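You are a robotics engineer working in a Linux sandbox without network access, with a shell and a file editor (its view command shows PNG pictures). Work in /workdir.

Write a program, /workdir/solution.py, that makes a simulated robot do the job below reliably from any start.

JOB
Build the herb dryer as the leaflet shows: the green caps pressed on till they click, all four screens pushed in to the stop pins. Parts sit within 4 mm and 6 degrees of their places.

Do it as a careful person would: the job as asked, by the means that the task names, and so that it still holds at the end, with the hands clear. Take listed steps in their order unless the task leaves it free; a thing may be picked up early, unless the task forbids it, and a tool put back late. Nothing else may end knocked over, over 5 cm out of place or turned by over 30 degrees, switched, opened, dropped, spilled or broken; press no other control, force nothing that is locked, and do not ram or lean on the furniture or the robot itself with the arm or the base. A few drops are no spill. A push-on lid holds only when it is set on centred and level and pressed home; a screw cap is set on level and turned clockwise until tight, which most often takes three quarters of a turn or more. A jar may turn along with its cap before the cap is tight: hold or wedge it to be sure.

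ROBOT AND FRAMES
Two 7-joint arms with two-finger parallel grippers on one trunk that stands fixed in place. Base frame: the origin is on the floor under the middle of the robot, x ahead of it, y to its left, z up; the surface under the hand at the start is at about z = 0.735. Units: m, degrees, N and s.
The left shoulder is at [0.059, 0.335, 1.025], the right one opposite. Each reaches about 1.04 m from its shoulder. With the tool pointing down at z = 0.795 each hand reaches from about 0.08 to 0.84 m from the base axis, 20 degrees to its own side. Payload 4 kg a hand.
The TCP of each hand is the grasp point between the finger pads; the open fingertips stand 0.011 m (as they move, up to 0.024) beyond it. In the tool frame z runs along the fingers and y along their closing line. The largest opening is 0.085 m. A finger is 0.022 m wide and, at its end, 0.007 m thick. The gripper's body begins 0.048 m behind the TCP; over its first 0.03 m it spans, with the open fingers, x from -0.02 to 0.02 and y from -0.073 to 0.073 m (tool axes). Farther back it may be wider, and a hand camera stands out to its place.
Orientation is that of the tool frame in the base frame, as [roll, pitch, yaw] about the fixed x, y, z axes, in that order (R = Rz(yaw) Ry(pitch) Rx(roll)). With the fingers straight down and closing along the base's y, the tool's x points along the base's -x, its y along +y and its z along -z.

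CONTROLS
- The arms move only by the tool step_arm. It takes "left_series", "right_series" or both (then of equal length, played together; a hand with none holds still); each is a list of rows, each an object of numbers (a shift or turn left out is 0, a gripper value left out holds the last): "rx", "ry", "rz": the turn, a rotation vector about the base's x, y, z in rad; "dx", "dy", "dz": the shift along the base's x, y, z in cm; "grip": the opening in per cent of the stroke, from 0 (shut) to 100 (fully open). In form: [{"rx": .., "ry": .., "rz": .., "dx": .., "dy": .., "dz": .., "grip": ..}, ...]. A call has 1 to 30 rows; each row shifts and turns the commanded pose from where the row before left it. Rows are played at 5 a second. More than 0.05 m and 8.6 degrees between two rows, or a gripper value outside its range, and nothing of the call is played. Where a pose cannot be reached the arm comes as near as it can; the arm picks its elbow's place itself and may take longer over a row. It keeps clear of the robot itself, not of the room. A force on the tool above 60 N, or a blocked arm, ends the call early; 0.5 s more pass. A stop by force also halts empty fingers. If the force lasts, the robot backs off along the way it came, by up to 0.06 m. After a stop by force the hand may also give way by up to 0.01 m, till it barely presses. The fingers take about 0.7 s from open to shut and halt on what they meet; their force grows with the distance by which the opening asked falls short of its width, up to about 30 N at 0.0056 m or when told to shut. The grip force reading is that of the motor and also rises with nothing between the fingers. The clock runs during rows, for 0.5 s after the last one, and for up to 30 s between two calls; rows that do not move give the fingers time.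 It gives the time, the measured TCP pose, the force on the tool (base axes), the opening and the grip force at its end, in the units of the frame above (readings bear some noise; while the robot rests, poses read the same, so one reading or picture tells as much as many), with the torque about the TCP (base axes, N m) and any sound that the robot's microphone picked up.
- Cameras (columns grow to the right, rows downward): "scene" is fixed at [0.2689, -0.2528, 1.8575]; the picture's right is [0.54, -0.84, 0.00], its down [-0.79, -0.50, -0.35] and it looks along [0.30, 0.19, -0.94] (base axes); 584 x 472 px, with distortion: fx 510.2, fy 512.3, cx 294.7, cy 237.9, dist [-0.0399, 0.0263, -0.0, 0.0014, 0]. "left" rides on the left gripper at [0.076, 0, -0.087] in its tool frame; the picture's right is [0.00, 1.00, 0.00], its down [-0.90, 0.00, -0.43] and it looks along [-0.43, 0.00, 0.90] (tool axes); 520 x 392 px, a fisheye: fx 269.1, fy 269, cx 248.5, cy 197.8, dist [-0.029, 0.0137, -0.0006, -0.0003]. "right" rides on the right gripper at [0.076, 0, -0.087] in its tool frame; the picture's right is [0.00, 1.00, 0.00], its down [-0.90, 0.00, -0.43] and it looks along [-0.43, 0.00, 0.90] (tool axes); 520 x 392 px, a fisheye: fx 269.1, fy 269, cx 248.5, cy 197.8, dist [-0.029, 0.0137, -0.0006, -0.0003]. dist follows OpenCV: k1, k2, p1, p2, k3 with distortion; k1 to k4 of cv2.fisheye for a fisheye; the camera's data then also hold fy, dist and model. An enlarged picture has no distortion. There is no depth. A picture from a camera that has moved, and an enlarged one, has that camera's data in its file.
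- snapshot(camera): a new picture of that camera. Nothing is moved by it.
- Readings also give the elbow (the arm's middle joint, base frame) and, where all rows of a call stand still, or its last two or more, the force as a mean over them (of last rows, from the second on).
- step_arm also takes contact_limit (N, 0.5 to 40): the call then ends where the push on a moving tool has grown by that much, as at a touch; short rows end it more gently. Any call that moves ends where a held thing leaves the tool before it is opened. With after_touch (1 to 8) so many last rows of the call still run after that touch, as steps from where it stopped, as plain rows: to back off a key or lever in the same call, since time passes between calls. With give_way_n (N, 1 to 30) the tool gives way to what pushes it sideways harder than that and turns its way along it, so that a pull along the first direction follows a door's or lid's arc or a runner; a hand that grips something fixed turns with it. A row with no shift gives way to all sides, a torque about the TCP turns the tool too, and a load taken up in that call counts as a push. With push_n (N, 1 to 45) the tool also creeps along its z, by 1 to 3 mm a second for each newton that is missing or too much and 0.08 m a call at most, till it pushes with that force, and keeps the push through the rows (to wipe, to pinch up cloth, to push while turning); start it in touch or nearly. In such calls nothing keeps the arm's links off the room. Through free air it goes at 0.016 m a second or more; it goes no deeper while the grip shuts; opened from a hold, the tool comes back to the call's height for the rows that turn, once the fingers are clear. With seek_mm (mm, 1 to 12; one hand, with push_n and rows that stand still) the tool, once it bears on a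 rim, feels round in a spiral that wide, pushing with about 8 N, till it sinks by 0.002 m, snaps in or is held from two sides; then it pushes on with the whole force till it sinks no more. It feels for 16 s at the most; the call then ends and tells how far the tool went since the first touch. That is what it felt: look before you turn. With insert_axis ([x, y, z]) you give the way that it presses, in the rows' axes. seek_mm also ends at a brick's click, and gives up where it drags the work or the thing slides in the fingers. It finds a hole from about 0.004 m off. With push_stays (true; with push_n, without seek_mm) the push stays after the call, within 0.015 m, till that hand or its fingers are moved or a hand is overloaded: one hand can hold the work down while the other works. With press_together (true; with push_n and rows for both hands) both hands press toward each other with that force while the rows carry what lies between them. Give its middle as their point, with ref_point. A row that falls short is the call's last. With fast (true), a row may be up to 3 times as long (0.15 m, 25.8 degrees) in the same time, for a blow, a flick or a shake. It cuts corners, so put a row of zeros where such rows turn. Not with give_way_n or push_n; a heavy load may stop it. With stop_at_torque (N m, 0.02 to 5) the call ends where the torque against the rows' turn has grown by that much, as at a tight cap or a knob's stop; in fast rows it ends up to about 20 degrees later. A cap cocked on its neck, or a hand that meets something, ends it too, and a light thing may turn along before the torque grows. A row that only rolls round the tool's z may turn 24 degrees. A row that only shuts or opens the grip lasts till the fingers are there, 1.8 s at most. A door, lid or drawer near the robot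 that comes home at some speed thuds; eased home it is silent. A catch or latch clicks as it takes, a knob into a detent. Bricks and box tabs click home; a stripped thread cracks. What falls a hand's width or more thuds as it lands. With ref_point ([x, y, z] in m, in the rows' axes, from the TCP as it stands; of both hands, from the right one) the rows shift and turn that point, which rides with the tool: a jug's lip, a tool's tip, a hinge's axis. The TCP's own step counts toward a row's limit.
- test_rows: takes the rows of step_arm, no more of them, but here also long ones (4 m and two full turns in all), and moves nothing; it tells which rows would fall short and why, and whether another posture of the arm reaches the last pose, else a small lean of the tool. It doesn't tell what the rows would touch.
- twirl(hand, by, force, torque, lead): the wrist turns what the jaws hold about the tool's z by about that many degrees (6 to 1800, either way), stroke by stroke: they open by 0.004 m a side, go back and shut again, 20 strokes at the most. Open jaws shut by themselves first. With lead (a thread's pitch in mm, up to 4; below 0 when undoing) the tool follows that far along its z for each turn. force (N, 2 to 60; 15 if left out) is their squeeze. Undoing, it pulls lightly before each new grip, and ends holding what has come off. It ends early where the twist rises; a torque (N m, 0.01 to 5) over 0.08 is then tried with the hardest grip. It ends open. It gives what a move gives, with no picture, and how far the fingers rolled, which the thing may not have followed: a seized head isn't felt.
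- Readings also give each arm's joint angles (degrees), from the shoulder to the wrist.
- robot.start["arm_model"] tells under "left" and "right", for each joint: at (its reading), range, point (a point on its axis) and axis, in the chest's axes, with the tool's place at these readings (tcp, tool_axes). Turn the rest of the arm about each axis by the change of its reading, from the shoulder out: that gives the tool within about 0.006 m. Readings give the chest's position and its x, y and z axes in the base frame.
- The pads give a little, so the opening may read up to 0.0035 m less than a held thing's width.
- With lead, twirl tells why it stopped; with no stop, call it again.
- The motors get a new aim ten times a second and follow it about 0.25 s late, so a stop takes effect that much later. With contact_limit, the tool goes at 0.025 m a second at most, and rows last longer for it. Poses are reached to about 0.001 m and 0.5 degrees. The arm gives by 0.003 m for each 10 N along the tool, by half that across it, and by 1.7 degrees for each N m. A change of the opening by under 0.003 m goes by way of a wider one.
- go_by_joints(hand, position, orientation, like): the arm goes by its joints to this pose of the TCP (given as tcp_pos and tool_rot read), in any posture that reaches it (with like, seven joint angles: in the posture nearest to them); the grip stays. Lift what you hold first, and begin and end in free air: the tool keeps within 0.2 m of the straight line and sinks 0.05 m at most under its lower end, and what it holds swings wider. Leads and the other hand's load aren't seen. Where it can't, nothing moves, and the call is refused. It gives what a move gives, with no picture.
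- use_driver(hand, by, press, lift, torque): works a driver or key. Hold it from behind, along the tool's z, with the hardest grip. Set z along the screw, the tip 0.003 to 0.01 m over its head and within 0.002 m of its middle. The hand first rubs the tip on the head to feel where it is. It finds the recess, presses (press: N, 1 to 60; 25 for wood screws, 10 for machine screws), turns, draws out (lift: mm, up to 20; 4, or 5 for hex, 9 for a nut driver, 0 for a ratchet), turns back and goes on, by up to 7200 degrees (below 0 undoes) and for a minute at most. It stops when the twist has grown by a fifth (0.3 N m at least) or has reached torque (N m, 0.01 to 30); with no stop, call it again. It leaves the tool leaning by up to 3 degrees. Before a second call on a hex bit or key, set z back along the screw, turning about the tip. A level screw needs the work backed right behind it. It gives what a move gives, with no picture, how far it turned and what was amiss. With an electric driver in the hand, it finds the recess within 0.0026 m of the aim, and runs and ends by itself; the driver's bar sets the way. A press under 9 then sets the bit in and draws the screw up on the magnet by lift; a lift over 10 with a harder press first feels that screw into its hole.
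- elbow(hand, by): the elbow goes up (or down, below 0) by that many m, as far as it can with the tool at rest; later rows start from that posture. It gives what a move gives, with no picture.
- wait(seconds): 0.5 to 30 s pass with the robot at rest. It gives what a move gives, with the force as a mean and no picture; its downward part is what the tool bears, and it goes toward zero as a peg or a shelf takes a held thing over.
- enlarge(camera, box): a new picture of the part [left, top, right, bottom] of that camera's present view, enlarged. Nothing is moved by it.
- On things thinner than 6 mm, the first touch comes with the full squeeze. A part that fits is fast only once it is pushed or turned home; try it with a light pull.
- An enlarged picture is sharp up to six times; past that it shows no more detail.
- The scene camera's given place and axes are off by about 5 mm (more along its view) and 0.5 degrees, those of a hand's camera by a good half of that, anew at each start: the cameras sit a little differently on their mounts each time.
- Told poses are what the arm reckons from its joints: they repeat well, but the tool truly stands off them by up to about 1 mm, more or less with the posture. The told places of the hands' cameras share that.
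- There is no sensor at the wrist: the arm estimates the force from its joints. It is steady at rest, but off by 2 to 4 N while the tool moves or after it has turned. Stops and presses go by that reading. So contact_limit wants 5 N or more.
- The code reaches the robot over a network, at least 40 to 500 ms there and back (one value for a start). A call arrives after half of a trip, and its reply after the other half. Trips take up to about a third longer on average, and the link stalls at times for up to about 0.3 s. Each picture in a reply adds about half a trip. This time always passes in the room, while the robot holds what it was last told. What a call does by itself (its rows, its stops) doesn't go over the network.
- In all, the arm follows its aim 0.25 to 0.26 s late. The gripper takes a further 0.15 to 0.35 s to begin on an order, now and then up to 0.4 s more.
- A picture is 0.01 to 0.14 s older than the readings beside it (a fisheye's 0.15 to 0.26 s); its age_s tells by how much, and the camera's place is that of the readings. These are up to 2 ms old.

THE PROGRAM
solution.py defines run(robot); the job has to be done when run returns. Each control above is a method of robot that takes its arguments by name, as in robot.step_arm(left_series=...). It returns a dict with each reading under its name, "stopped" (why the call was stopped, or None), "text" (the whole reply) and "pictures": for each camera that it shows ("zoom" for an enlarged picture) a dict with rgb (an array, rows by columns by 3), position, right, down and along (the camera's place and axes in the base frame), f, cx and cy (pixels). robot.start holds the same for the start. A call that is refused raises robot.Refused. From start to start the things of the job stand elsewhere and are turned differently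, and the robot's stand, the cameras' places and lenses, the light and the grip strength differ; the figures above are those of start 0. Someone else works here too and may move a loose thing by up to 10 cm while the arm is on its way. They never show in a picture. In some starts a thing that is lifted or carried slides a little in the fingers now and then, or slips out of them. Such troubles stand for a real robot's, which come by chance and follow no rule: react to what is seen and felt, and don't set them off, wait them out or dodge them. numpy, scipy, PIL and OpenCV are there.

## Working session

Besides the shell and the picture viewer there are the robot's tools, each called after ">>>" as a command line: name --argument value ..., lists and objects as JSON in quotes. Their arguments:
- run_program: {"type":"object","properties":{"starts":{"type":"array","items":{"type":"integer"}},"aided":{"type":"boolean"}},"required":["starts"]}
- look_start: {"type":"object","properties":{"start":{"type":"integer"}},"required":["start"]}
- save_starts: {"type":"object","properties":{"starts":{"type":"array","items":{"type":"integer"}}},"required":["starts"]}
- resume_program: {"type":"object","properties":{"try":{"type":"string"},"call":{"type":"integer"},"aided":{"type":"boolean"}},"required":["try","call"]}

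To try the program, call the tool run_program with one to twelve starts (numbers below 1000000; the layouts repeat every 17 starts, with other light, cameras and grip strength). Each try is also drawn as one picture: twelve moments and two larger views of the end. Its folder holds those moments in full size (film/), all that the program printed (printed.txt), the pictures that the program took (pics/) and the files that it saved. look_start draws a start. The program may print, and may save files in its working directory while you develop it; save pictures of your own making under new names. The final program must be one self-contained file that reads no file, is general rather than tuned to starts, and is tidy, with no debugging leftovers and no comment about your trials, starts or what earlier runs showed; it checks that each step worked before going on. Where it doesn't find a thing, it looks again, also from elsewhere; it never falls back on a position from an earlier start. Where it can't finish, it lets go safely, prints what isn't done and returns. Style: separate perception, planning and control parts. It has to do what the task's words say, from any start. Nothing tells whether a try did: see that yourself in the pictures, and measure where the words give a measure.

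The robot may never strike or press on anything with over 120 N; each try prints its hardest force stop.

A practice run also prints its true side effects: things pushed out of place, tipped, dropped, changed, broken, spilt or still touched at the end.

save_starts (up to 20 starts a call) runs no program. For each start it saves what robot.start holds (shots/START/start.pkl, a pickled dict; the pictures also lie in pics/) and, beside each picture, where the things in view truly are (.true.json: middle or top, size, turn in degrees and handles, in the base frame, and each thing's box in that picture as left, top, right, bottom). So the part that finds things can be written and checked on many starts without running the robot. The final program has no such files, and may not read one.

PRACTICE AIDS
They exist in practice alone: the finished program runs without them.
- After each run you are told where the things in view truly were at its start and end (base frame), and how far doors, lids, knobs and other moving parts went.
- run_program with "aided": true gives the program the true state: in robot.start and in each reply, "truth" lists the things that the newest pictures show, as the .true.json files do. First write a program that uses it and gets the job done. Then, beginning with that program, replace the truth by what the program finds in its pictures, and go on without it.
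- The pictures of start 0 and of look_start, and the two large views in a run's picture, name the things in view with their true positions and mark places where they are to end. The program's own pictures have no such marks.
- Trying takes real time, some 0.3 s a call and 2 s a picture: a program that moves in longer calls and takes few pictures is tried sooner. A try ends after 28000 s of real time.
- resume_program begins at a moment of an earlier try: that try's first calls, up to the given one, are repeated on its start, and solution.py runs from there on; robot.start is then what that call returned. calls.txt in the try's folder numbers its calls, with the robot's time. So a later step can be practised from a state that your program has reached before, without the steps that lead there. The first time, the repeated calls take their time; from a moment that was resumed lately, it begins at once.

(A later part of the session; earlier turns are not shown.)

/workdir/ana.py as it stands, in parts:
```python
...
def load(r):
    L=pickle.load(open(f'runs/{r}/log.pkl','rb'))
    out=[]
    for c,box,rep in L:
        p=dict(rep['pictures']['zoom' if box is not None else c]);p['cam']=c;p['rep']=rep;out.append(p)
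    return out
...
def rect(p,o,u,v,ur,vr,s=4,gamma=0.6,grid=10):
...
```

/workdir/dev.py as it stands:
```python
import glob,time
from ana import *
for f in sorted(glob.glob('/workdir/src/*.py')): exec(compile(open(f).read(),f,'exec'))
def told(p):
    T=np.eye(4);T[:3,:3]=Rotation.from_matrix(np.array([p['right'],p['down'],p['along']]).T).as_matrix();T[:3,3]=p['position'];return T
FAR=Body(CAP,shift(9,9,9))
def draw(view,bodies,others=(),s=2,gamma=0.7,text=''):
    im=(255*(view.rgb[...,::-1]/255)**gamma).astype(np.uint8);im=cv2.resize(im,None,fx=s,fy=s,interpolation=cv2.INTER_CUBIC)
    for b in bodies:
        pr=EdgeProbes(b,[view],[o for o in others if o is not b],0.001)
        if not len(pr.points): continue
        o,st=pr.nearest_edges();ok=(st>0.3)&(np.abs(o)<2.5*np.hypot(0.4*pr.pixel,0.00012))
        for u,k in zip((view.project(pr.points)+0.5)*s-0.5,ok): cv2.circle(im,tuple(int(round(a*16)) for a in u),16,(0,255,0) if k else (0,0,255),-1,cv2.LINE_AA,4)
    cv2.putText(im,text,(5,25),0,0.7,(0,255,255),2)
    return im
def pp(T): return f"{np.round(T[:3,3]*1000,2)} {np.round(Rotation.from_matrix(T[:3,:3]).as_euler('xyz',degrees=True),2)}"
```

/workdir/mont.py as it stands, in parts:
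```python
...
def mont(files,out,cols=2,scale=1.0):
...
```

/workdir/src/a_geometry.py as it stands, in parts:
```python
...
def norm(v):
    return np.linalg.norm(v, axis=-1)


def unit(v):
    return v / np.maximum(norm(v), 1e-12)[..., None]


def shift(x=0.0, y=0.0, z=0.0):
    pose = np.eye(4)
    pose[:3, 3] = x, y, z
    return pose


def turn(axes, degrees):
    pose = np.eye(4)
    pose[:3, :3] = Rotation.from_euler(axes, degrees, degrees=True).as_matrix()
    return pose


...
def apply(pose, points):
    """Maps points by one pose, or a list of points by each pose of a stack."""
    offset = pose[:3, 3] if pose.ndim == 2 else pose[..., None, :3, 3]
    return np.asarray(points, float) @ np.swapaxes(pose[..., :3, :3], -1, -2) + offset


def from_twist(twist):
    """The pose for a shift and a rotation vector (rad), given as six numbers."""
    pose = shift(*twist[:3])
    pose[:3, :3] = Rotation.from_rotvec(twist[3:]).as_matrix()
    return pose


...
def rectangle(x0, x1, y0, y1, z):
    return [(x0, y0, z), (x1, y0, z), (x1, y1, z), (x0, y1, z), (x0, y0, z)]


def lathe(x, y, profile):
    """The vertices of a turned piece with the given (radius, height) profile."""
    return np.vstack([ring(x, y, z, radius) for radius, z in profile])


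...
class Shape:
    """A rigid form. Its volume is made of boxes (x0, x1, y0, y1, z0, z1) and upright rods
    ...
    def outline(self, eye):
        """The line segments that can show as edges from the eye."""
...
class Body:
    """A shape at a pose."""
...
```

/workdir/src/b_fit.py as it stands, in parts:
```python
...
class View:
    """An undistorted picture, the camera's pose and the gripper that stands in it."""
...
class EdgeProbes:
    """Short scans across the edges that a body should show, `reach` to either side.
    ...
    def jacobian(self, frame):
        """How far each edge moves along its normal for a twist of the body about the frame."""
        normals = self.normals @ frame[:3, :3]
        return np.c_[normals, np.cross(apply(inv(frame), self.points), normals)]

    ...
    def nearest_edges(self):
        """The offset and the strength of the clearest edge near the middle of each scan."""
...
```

View /workdir/pics/a.png

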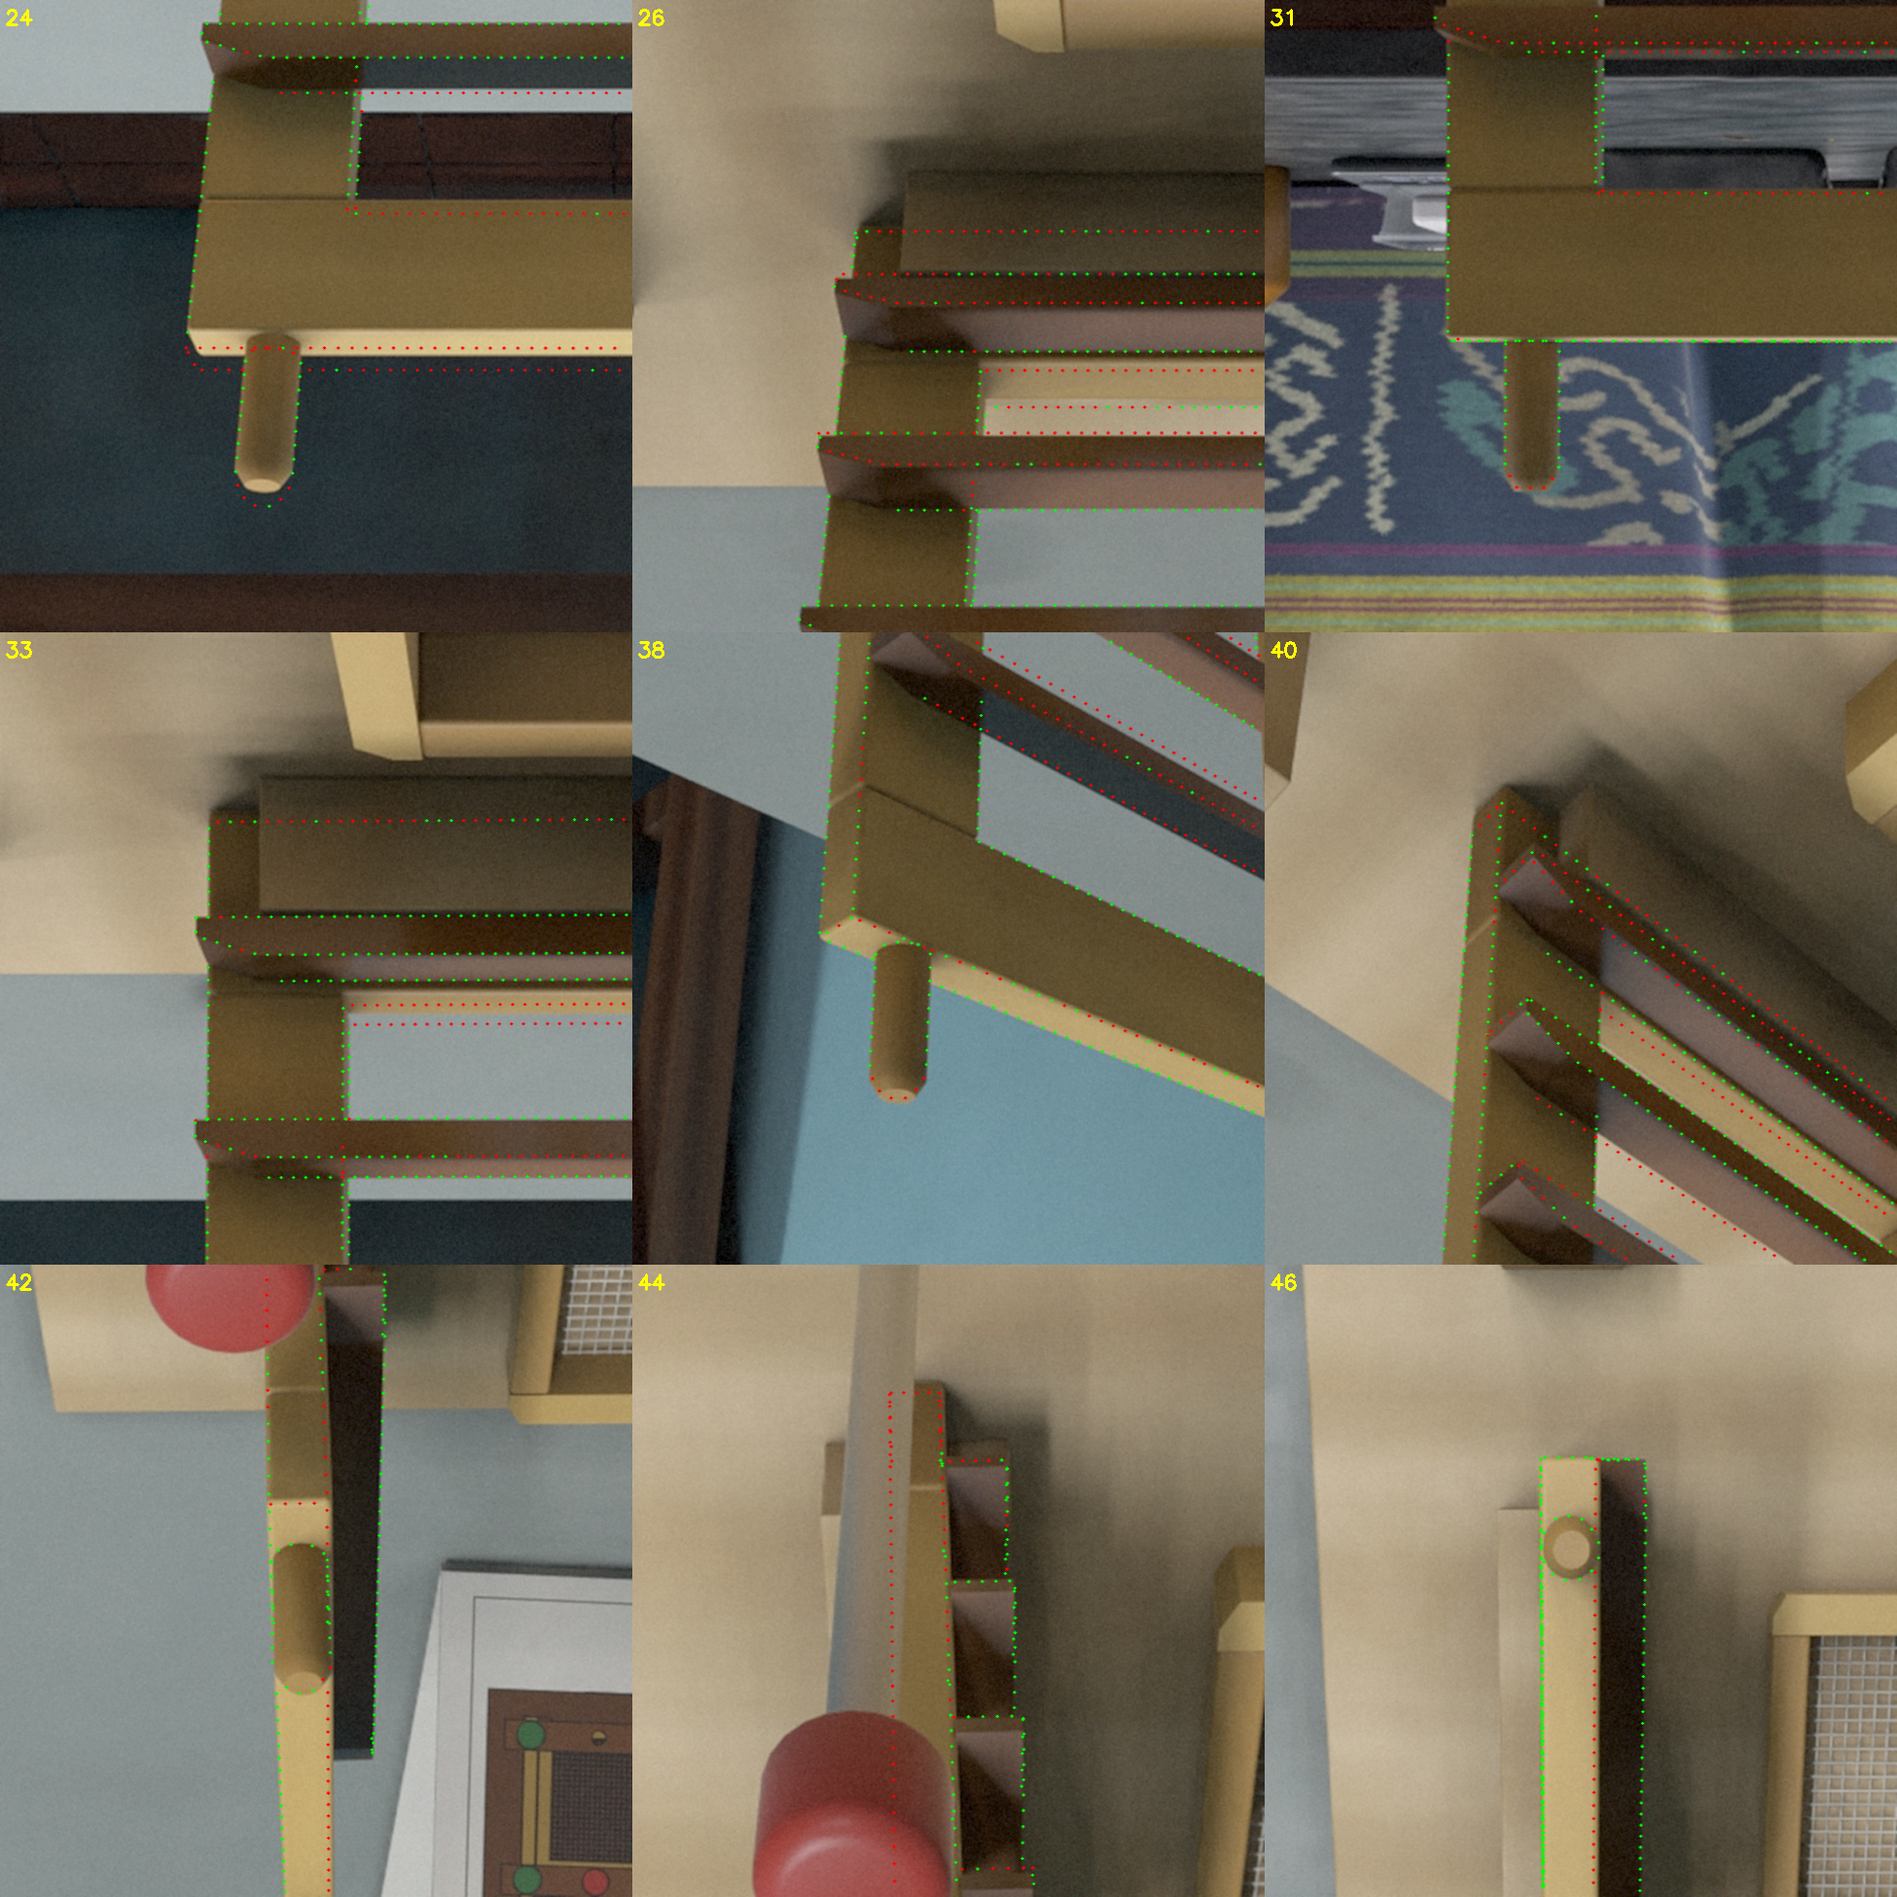

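View /workdir/pics/b.png

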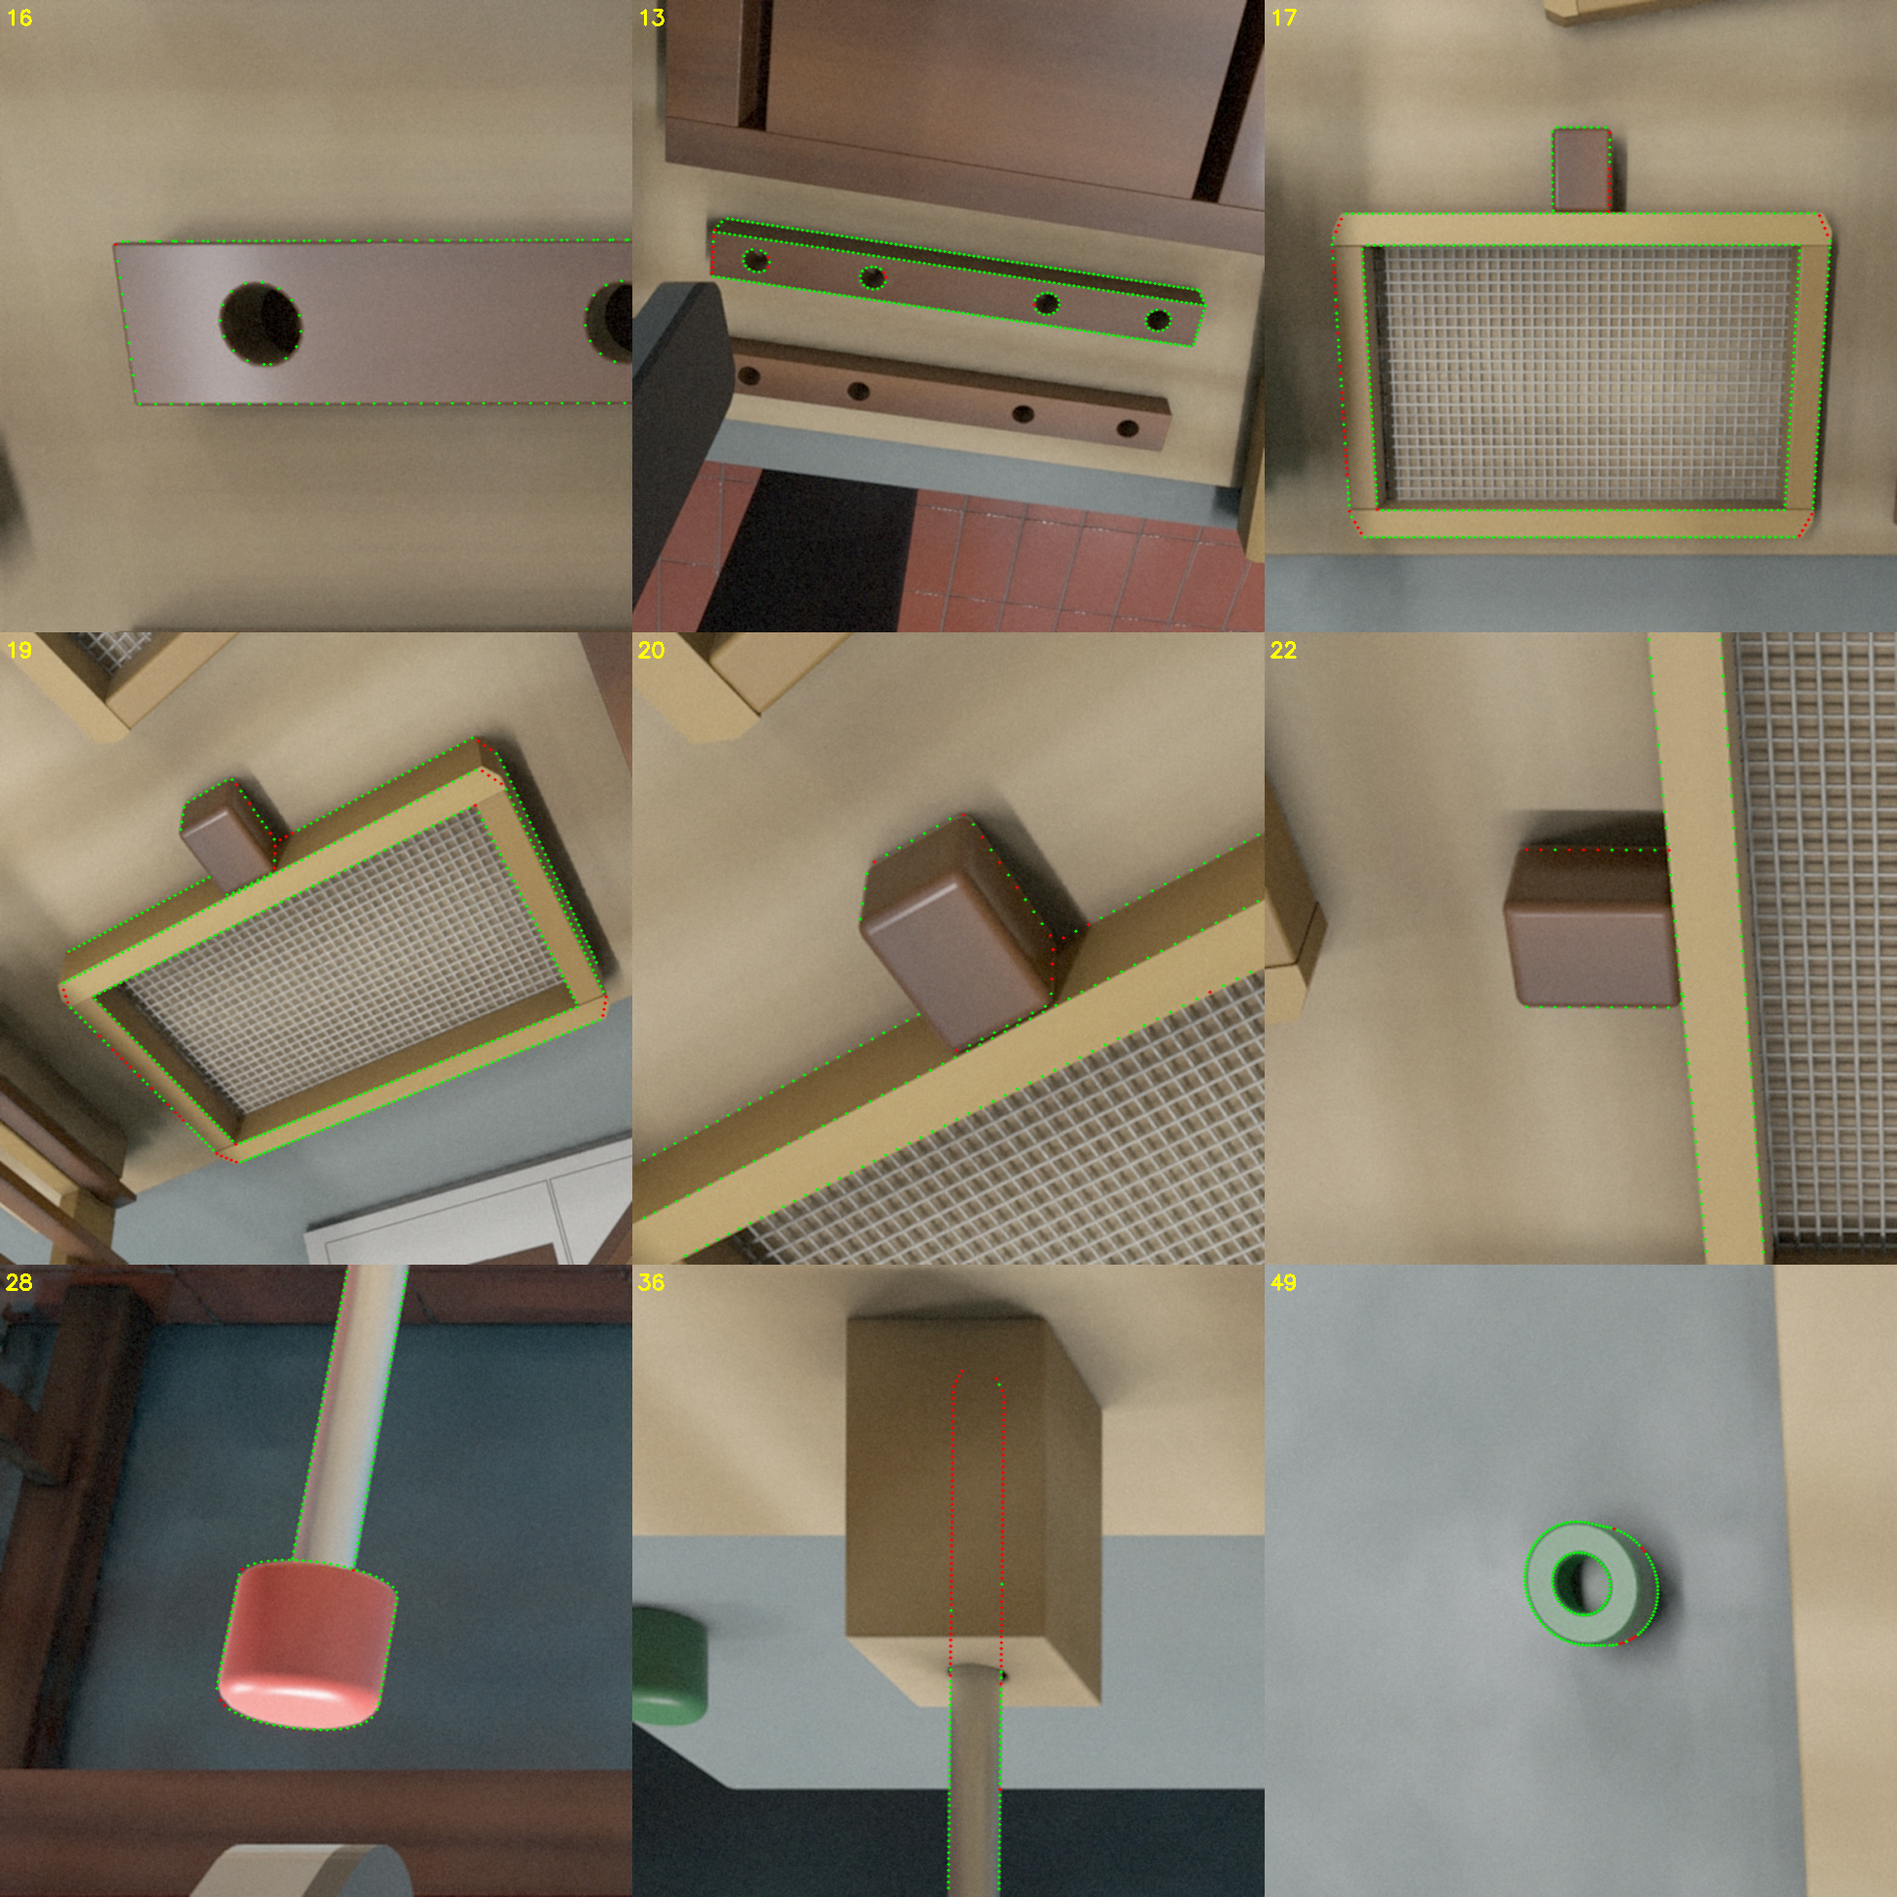

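```bash
cd /workdir; cat > t3.py <<'E'
from dev import *
L=load('005_start0');D=np.load('D.npy')
def mk(P):
    t=P['t'];H=P['H'];w=P['w'];wi=P['wi'];ro=P['ro'];rt=P['rt'];rr=P['rr'];rx=P['rx'];tops=[P['r0']+k*P['pitch'] for k in range(4)]
    return Shape("f",
    boxes=[(-w, w, -t, t, 0, P['b']), (-w, w, -t, t, P['u'], H), (-w, -wi, -t, t, 0, H),
           (wi, w, -t, t, 0, H)] + [(-w, w, 3, ro, z - rt, z - rr) for z in tops]
    + [(-rx, rx, 3, ro, z - rt, z) for z in tops]+[(-50,50,-13,13,0,18)],
    rods=[(x, 0, 164, 186, 4) for x in (-48, 48)],
    edges=[[(-W, y, z0), (-W, y, z1), (W, y, z1), (W, y, z0), (-W, y, z0)]
           for y in (-t, t) for W, z0, z1 in ((w, 0, H), (wi, P['b'], P['u']))]
    + [[(x, -t, z), (x, t, z)] for x in (-w, w) for z in (0, H)]
    + [rectangle(-w, w, t, ro, z - rt) for z in tops]
    + [[(-w, ro, z - rt), (-w, ro, z - rr), (-rx, ro, z), (rx, ro, z), (w, ro, z - rr),
        (w, ro, z - rt)] for z in tops]
    + [[(-rx, t, z), (rx, t, z)] for z in tops],
    rounds=[lathe(x, 0, [(P['dr'], H), (P['dr'], P['dc']), (P['dt'], P['dh'])]) for x in (-P['dx'], P['dx'])])
P=dict(t=4.3,H=165,w=60,wi=38,ro=14.3,rt=6,rr=3,rx=49,r0=27,pitch=32,b=30,u=143,dr=4,dc=184,dt=2.5,dh=187,dx=48)
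groups=[[23,24,25,26],[30,31,32,33],[37,38,39,40],[41,42,43,44],[45,46,47,48]]
V=[[View(L[i],told(L[i])@D,FAR) for i in g] for g in groups]
T=shift(0.631,-0.4245,0.744)@turn('x',-1.2);dr=np.zeros((5,3));K=list(P)
pin=Body(PIN,shift(0.5155,-0.424,0.744))
from scipy.spatial import cKDTree
def dense(sh,eye):
    s=sh.outline(eye);out=[];tg=[]
    for a,b in s:
        n=max(2,int(norm(b-a)/0.0003));out.append(np.linspace(a,b,n));tg.append(np.tile(unit(b-a),(n,1)))
    tg=np.vstack(tg);return np.vstack(out),np.abs(tg)
for it,reach in enumerate([2.5,2.5,2,2,1.5,1.5,1,1,0.8,0.8]):
    sh=mk(P);shs=[mk({**P,k:P[k]+0.05}) for k in K];Js=[];os_=[];ws=[]
    for gi,vs in enumerate(V):
        Tg=shift(*dr[gi])@T
        pr=EdgeProbes(Body(sh,Tg),vs,[pin],reach*MM);o,st=pr.nearest_edges()
        eye=apply(inv(Tg),vs[0].eye);loc=apply(inv(Tg),pr.points);nl=pr.normals@Tg[:3,:3]
        d0,t0=dense(sh,eye);tl=t0[cKDTree(d0).query(loc)[1]]
        J=np.zeros((len(o),6+15+len(K)));J[:,:6]=pr.jacobian(Tg);J[:,6+3*gi:9+3*gi]=pr.normals
        for k,s2 in enumerate(shs):
            d,t=dense(s2,eye);i=cKDTree(np.c_[d,t*0.01]).query(np.c_[loc,tl*0.01])[1];J[:,21+k]=np.clip(np.sum((d[i]-loc)*nl,1)/0.05e-3,-3.2,3.2)
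        Js.append(J);os_.append(o);ws.append(st**2/np.hypot(0.4*pr.pixel,0.12e-3)**2*0.2)
    J=np.vstack(Js);o=np.concatenate(os_);w0=np.concatenate(ws);x=np.zeros(J.shape[1])
    pri=np.r_[[1e2]*6,[1/0.5e-3**2]*15,[1/2e-3**2]*len(K)];cur=np.r_[np.zeros(6),dr.ravel(),np.zeros(len(K))]
    for _ in range(5):
        w=w0/(1+((o-J@x)/(reach*0.35e-3))**2);x=np.linalg.solve(J.T@(w[:,None]*J)+np.diag(pri),J.T@(w*o)-pri*cur)
    T=T@from_twist(x[:6]);dr+=x[6:21].reshape(5,3)
    for k,d in zip(K,x[21:]): P[k]+=d*1e3
    print(pp(T),{k:round(float(v),2) for k,v in P.items()})
print(dr*1e3)
mont([draw(v,[Body(mk(P),shift(*dr[gi])@T)],[pin],s=1.2) for gi,vs in enumerate(V) for v,i in zip(vs,groups[gi]) if i in [24,26,33,38,40,42,44,46,31]],'pics/a.png',3)
E
python3 t3.py
```

```text
[ 630.77 -423.5   744.34] [-1.21  0.01 -0.  ] {'t': 4.36, 'H': 164.46, 'w': 60.07, 'wi': 38.16, 'ro': 13.46, 'rt': 6.09, 'rr': 2.87, 'rx': 50.72, 'r0': 27.21, 'pitch': 32.05, 'b': 28.95, 'u': 142.82, 'dr': 3.95, 'dc': 184.27, 'dt': 2.47, 'dh': 186.94, 'dx': 48.24}
[ 630.73 -423.67  744.15] [-1.28  0.01 -0.03] {'t': 4.45, 'H': 164.62, 'w': 60.05, 'wi': 38.27, 'ro': 13.48, 'rt': 6.07, 'rr': 2.92, 'rx': 51.5, 'r0': 27.27, 'pitch': 32.12, 'b': 29.07, 'u': 143.03, 'dr': 4.01, 'dc': 184.8, 'dt': 2.45, 'dh': 187.13, 'dx': 48.26}
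[ 630.73 -423.68  744.11] [-1.28  0.01 -0.04] {'t': 4.45, 'H': 164.63, 'w': 60.06, 'wi': 38.26, 'ro': 13.49, 'rt': 6.03, 'rr': 2.94, 'rx': 51.87, 'r0': 27.26, 'pitch': 32.13, 'b': 29.06, 'u': 143.05, 'dr': 4.03, 'dc': 184.7, 'dt': 2.43, 'dh': 187.16, 'dx': 48.26}
[ 630.71 -423.65  744.2 ] [-1.29  0.01 -0.04] {'t': 4.45, 'H': 164.57, 'w': 60.04, 'wi': 38.25, 'ro': 13.49, 'rt': 6.02, 'rr': 2.97, 'rx': 51.93, 'r0': 27.22, 'pitch': 32.13, 'b': 29.02, 'u': 142.99, 'dr': 4.02, 'dc': 184.71, 'dt': 2.45, 'dh': 187.09, 'dx': 48.25}
[ 630.72 -423.64  744.16] [-1.29  0.01 -0.03] {'t': 4.45, 'H': 164.61, 'w': 60.03, 'wi': 38.26, 'ro': 13.49, 'rt': 6.01, 'rr': 2.92, 'rx': 51.8, 'r0': 27.28, 'pitch': 32.13, 'b': 29.1, 'u': 143.05, 'dr': 4.02, 'dc': 184.73, 'dt': 2.48, 'dh': 187.13, 'dx': 48.26}
[ 630.74 -423.67  744.04] [-1.29  0.01 -0.03] {'t': 4.45, 'H': 164.69, 'w': 60.05, 'wi': 38.27, 'ro': 13.5, 'rt': 6.01, 'rr': 2.94, 'rx': 51.9, 'r0': 27.34, 'pitch': 32.13, 'b': 29.15, 'u': 143.13, 'dr': 4.02, 'dc': 184.78, 'dt': 2.5, 'dh': 187.2, 'dx': 48.26}
[ 630.74 -423.65  744.05] [-1.28  0.01 -0.03] {'t': 4.46, 'H': 164.67, 'w': 60.04, 'wi': 38.24, 'ro': 13.5, 'rt': 6.0, 'rr': 2.93, 'rx': 51.93, 'r0': 27.33, 'pitch': 32.13, 'b': 29.17, 'u': 143.12, 'dr': 4.01, 'dc': 184.82, 'dt': 2.47, 'dh': 187.21, 'dx': 48.26}
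[ 630.73 -423.62  744.12] [-1.28  0.01 -0.03] {'t': 4.46, 'H': 164.61, 'w': 60.03, 'wi': 38.24, 'ro': 13.5, 'rt': 6.0, 'rr': 2.92, 'rx': 51.87, 'r0': 27.32, 'pitch': 32.12, 'b': 29.14, 'u': 143.07, 'dr': 4.01, 'dc': 184.76, 'dt': 2.46, 'dh': 187.16, 'dx': 48.26}
[ 630.73 -423.59  744.11] [-1.28  0.01 -0.02] {'t': 4.46, 'H': 164.6, 'w': 60.01, 'wi': 38.24, 'ro': 13.5, 'rt': 6.0, 'rr': 2.92, 'rx': 51.91, 'r0': 27.33, 'pitch': 32.11, 'b': 29.15, 'u': 143.06, 'dr': 4.0, 'dc': 184.72, 'dt': 2.5, 'dh': 187.13, 'dx': 48.24}
[ 630.72 -423.59  744.12] [-1.28  0.01 -0.02] {'t': 4.46, 'H': 164.6, 'w': 60.01, 'wi': 38.24, 'ro': 13.5, 'rt': 6.0, 'rr': 2.95, 'rx': 51.96, 'r0': 27.34, 'pitch': 32.11, 'b': 29.15, 'u': 143.06, 'dr': 4.0, 'dc': 184.83, 'dt': 2.48, 'dh': 187.13, 'dx': 48.25}
[[-0.105  -0.5071 -0.3876]
 [ 0.2132 -0.1647  0.1647]
 [ 0.1384  0.2395 -0.4072]
 [-0.3124  0.1233  0.1074]
 [ 0.0657  0.309   0.5227]]
```

View /workdir/pics/a.png

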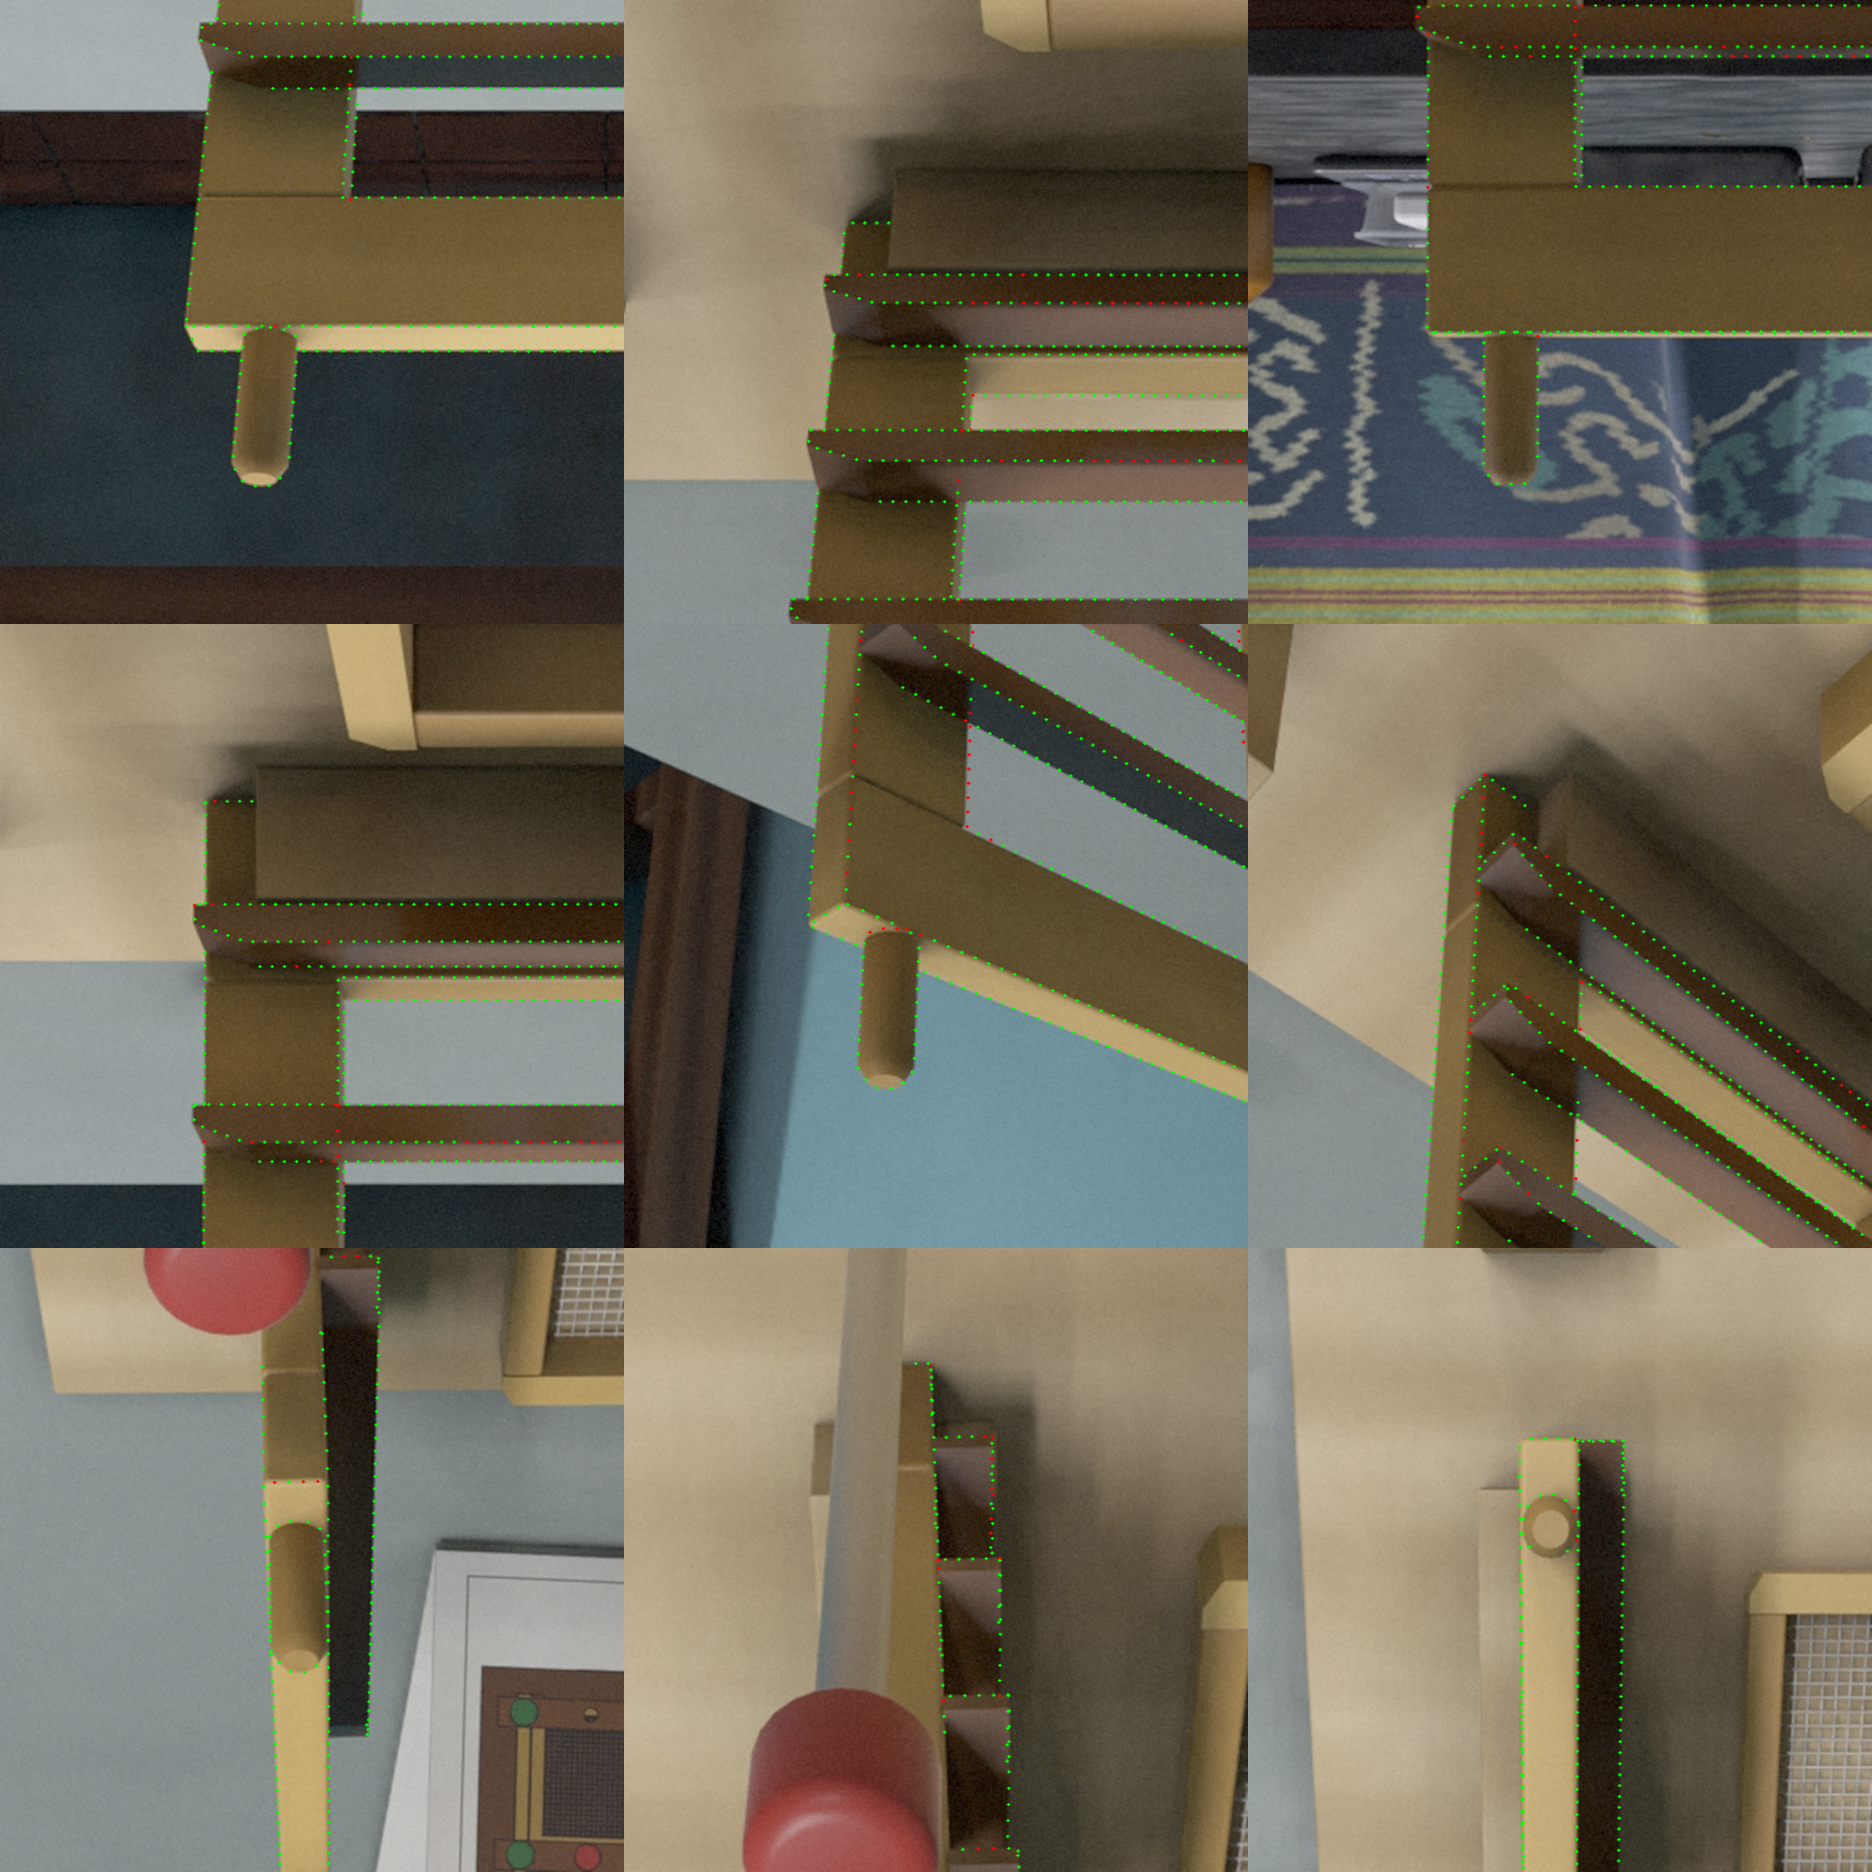

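```bash
cd /workdir; python3 - <<'E'
from dev import *
for s in (0,5):
  st=pickle.load(open(f'shots/{s}/start.pkl','rb'))
  for h in HANDS:
    m=st['arm_model'][h];T=np.eye(4);print(h)
    for a,p,q in zip(m['axis'],m['point'],m['at']):
        print(T[:3,:3]@a,apply(T,p))
        T=T@shift(*p)@from_twist(np.r_[0,0,0,-np.radians(q)*unit(np.array(a))])@shift(*-np.array(p))
    print(apply(T,m['tcp']),T[:3,:3]@np.array(m['tool_axes']).T)
L=load('005_start0');D=np.load('D.npy')
for i in (27,34,36,33,30,45,23,44):
    p=L[i];T=told(p)@D;p['position']=T[:3,3];p['right'],p['down'],p['along']=T[:3,:3].T
B=np.array([0.6206,-0.0837,0.744])
ims=[rect(L[45],B+[0,0,0.018],[1,0,0],[0,1,0],(-140,100),(-410,-290),4),rect(L[45],B+[0,0,0.045],[1,0,0],[0,1,0],(-140,100),(-410,-290),4),rect(L[27],B+[0,0,0.045],[1,0,0],[0,1,0],(-140,100),(-410,-290),4),rect(L[23],B+[0,0,0.0],[1,0,0],[0,1,0],(-140,100),(-410,-290),4)]
mont(ims,'pics/a.png',2)
E
```

```text
left
[ 0.  0. -1.] [ 0.06    0.33   -0.1284]
[-0.  1.  0.] [ 0.06    0.3354 -0.    ]
[-0.     -0.      1.0001] [0.06   0.3418 0.2104]
[-0.0001  1.      0.    ] [0.06   0.3353 0.4208]
[-0.     -0.      0.9999] [0.06   0.329  0.6292]
[-0.0002  1.     -0.    ] [0.06   0.3288 0.7351]
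[0.     0.0001 1.    ] [0.06   0.3286 0.9026]
[0.06   0.3286 1.0446] [[-1.      0.0002  0.    ]
 [-0.0002 -1.      0.0001]
 [ 0.      0.0001  1.    ]]
right
[0. 0. 1.] [ 0.06   -0.33   -0.1284]
[-0.0001  1.      0.    ] [ 0.06   -0.3354 -0.    ]
[-0.  0. -1.] [ 0.06   -0.3417  0.2103]
[-0.0001  1.     -0.0001] [ 0.0599 -0.3354  0.4208]
[-0. -0. -1.] [ 0.06   -0.329   0.6293]
[-0.0001  1.     -0.0001] [ 0.06   -0.3289  0.7352]
[ 0.     -0.0001 -1.    ] [ 0.06   -0.3286  0.9026]
[ 0.0601 -0.3286  1.0447] [[-1.      0.0001 -0.    ]
 [-0.0001 -1.      0.0001]
 [-0.      0.0001  1.    ]]
left
[ 0.  0. -1.] [ 0.06    0.33   -0.1284]
[-0.0001  1.      0.    ] [ 0.06    0.3354 -0.    ]
[-0.     -0.0001  1.    ] [0.06   0.3417 0.2104]
[-0.0001  1.      0.0001] [0.06   0.3354 0.4207]
[-0.     -0.0001  1.    ] [0.06   0.329  0.6292]
[0. 1. 0.] [0.0599 0.3288 0.7351]
[-0.0001 -0.0001  1.    ] [0.0599 0.3286 0.9026]
[0.0598 0.3285 1.0446] [[-1.      0.     -0.0001]
 [-0.     -1.     -0.0001]
 [-0.0001 -0.0001  1.    ]]
right
[0. 0. 1.] [ 0.06   -0.33   -0.1284]
[-0.  1.  0.] [ 0.06   -0.3354  0.    ]
[-0.     -0.     -0.9999] [ 0.06   -0.3418  0.2104]
[-0.0001  1.      0.    ] [ 0.06   -0.3354  0.4208]
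[-0.0001  0.0001 -1.    ] [ 0.0601 -0.3289  0.6292]
[-0.  1. -0.] [ 0.0601 -0.3288  0.7351]
[-0.0001 -0.0001 -1.    ] [ 0.0601 -0.3287  0.9026]
[ 0.0602 -0.3287  1.0446] [[-1.      0.      0.0001]
 [-0.     -1.      0.0001]
 [ 0.0001  0.0001  1.    ]]
```

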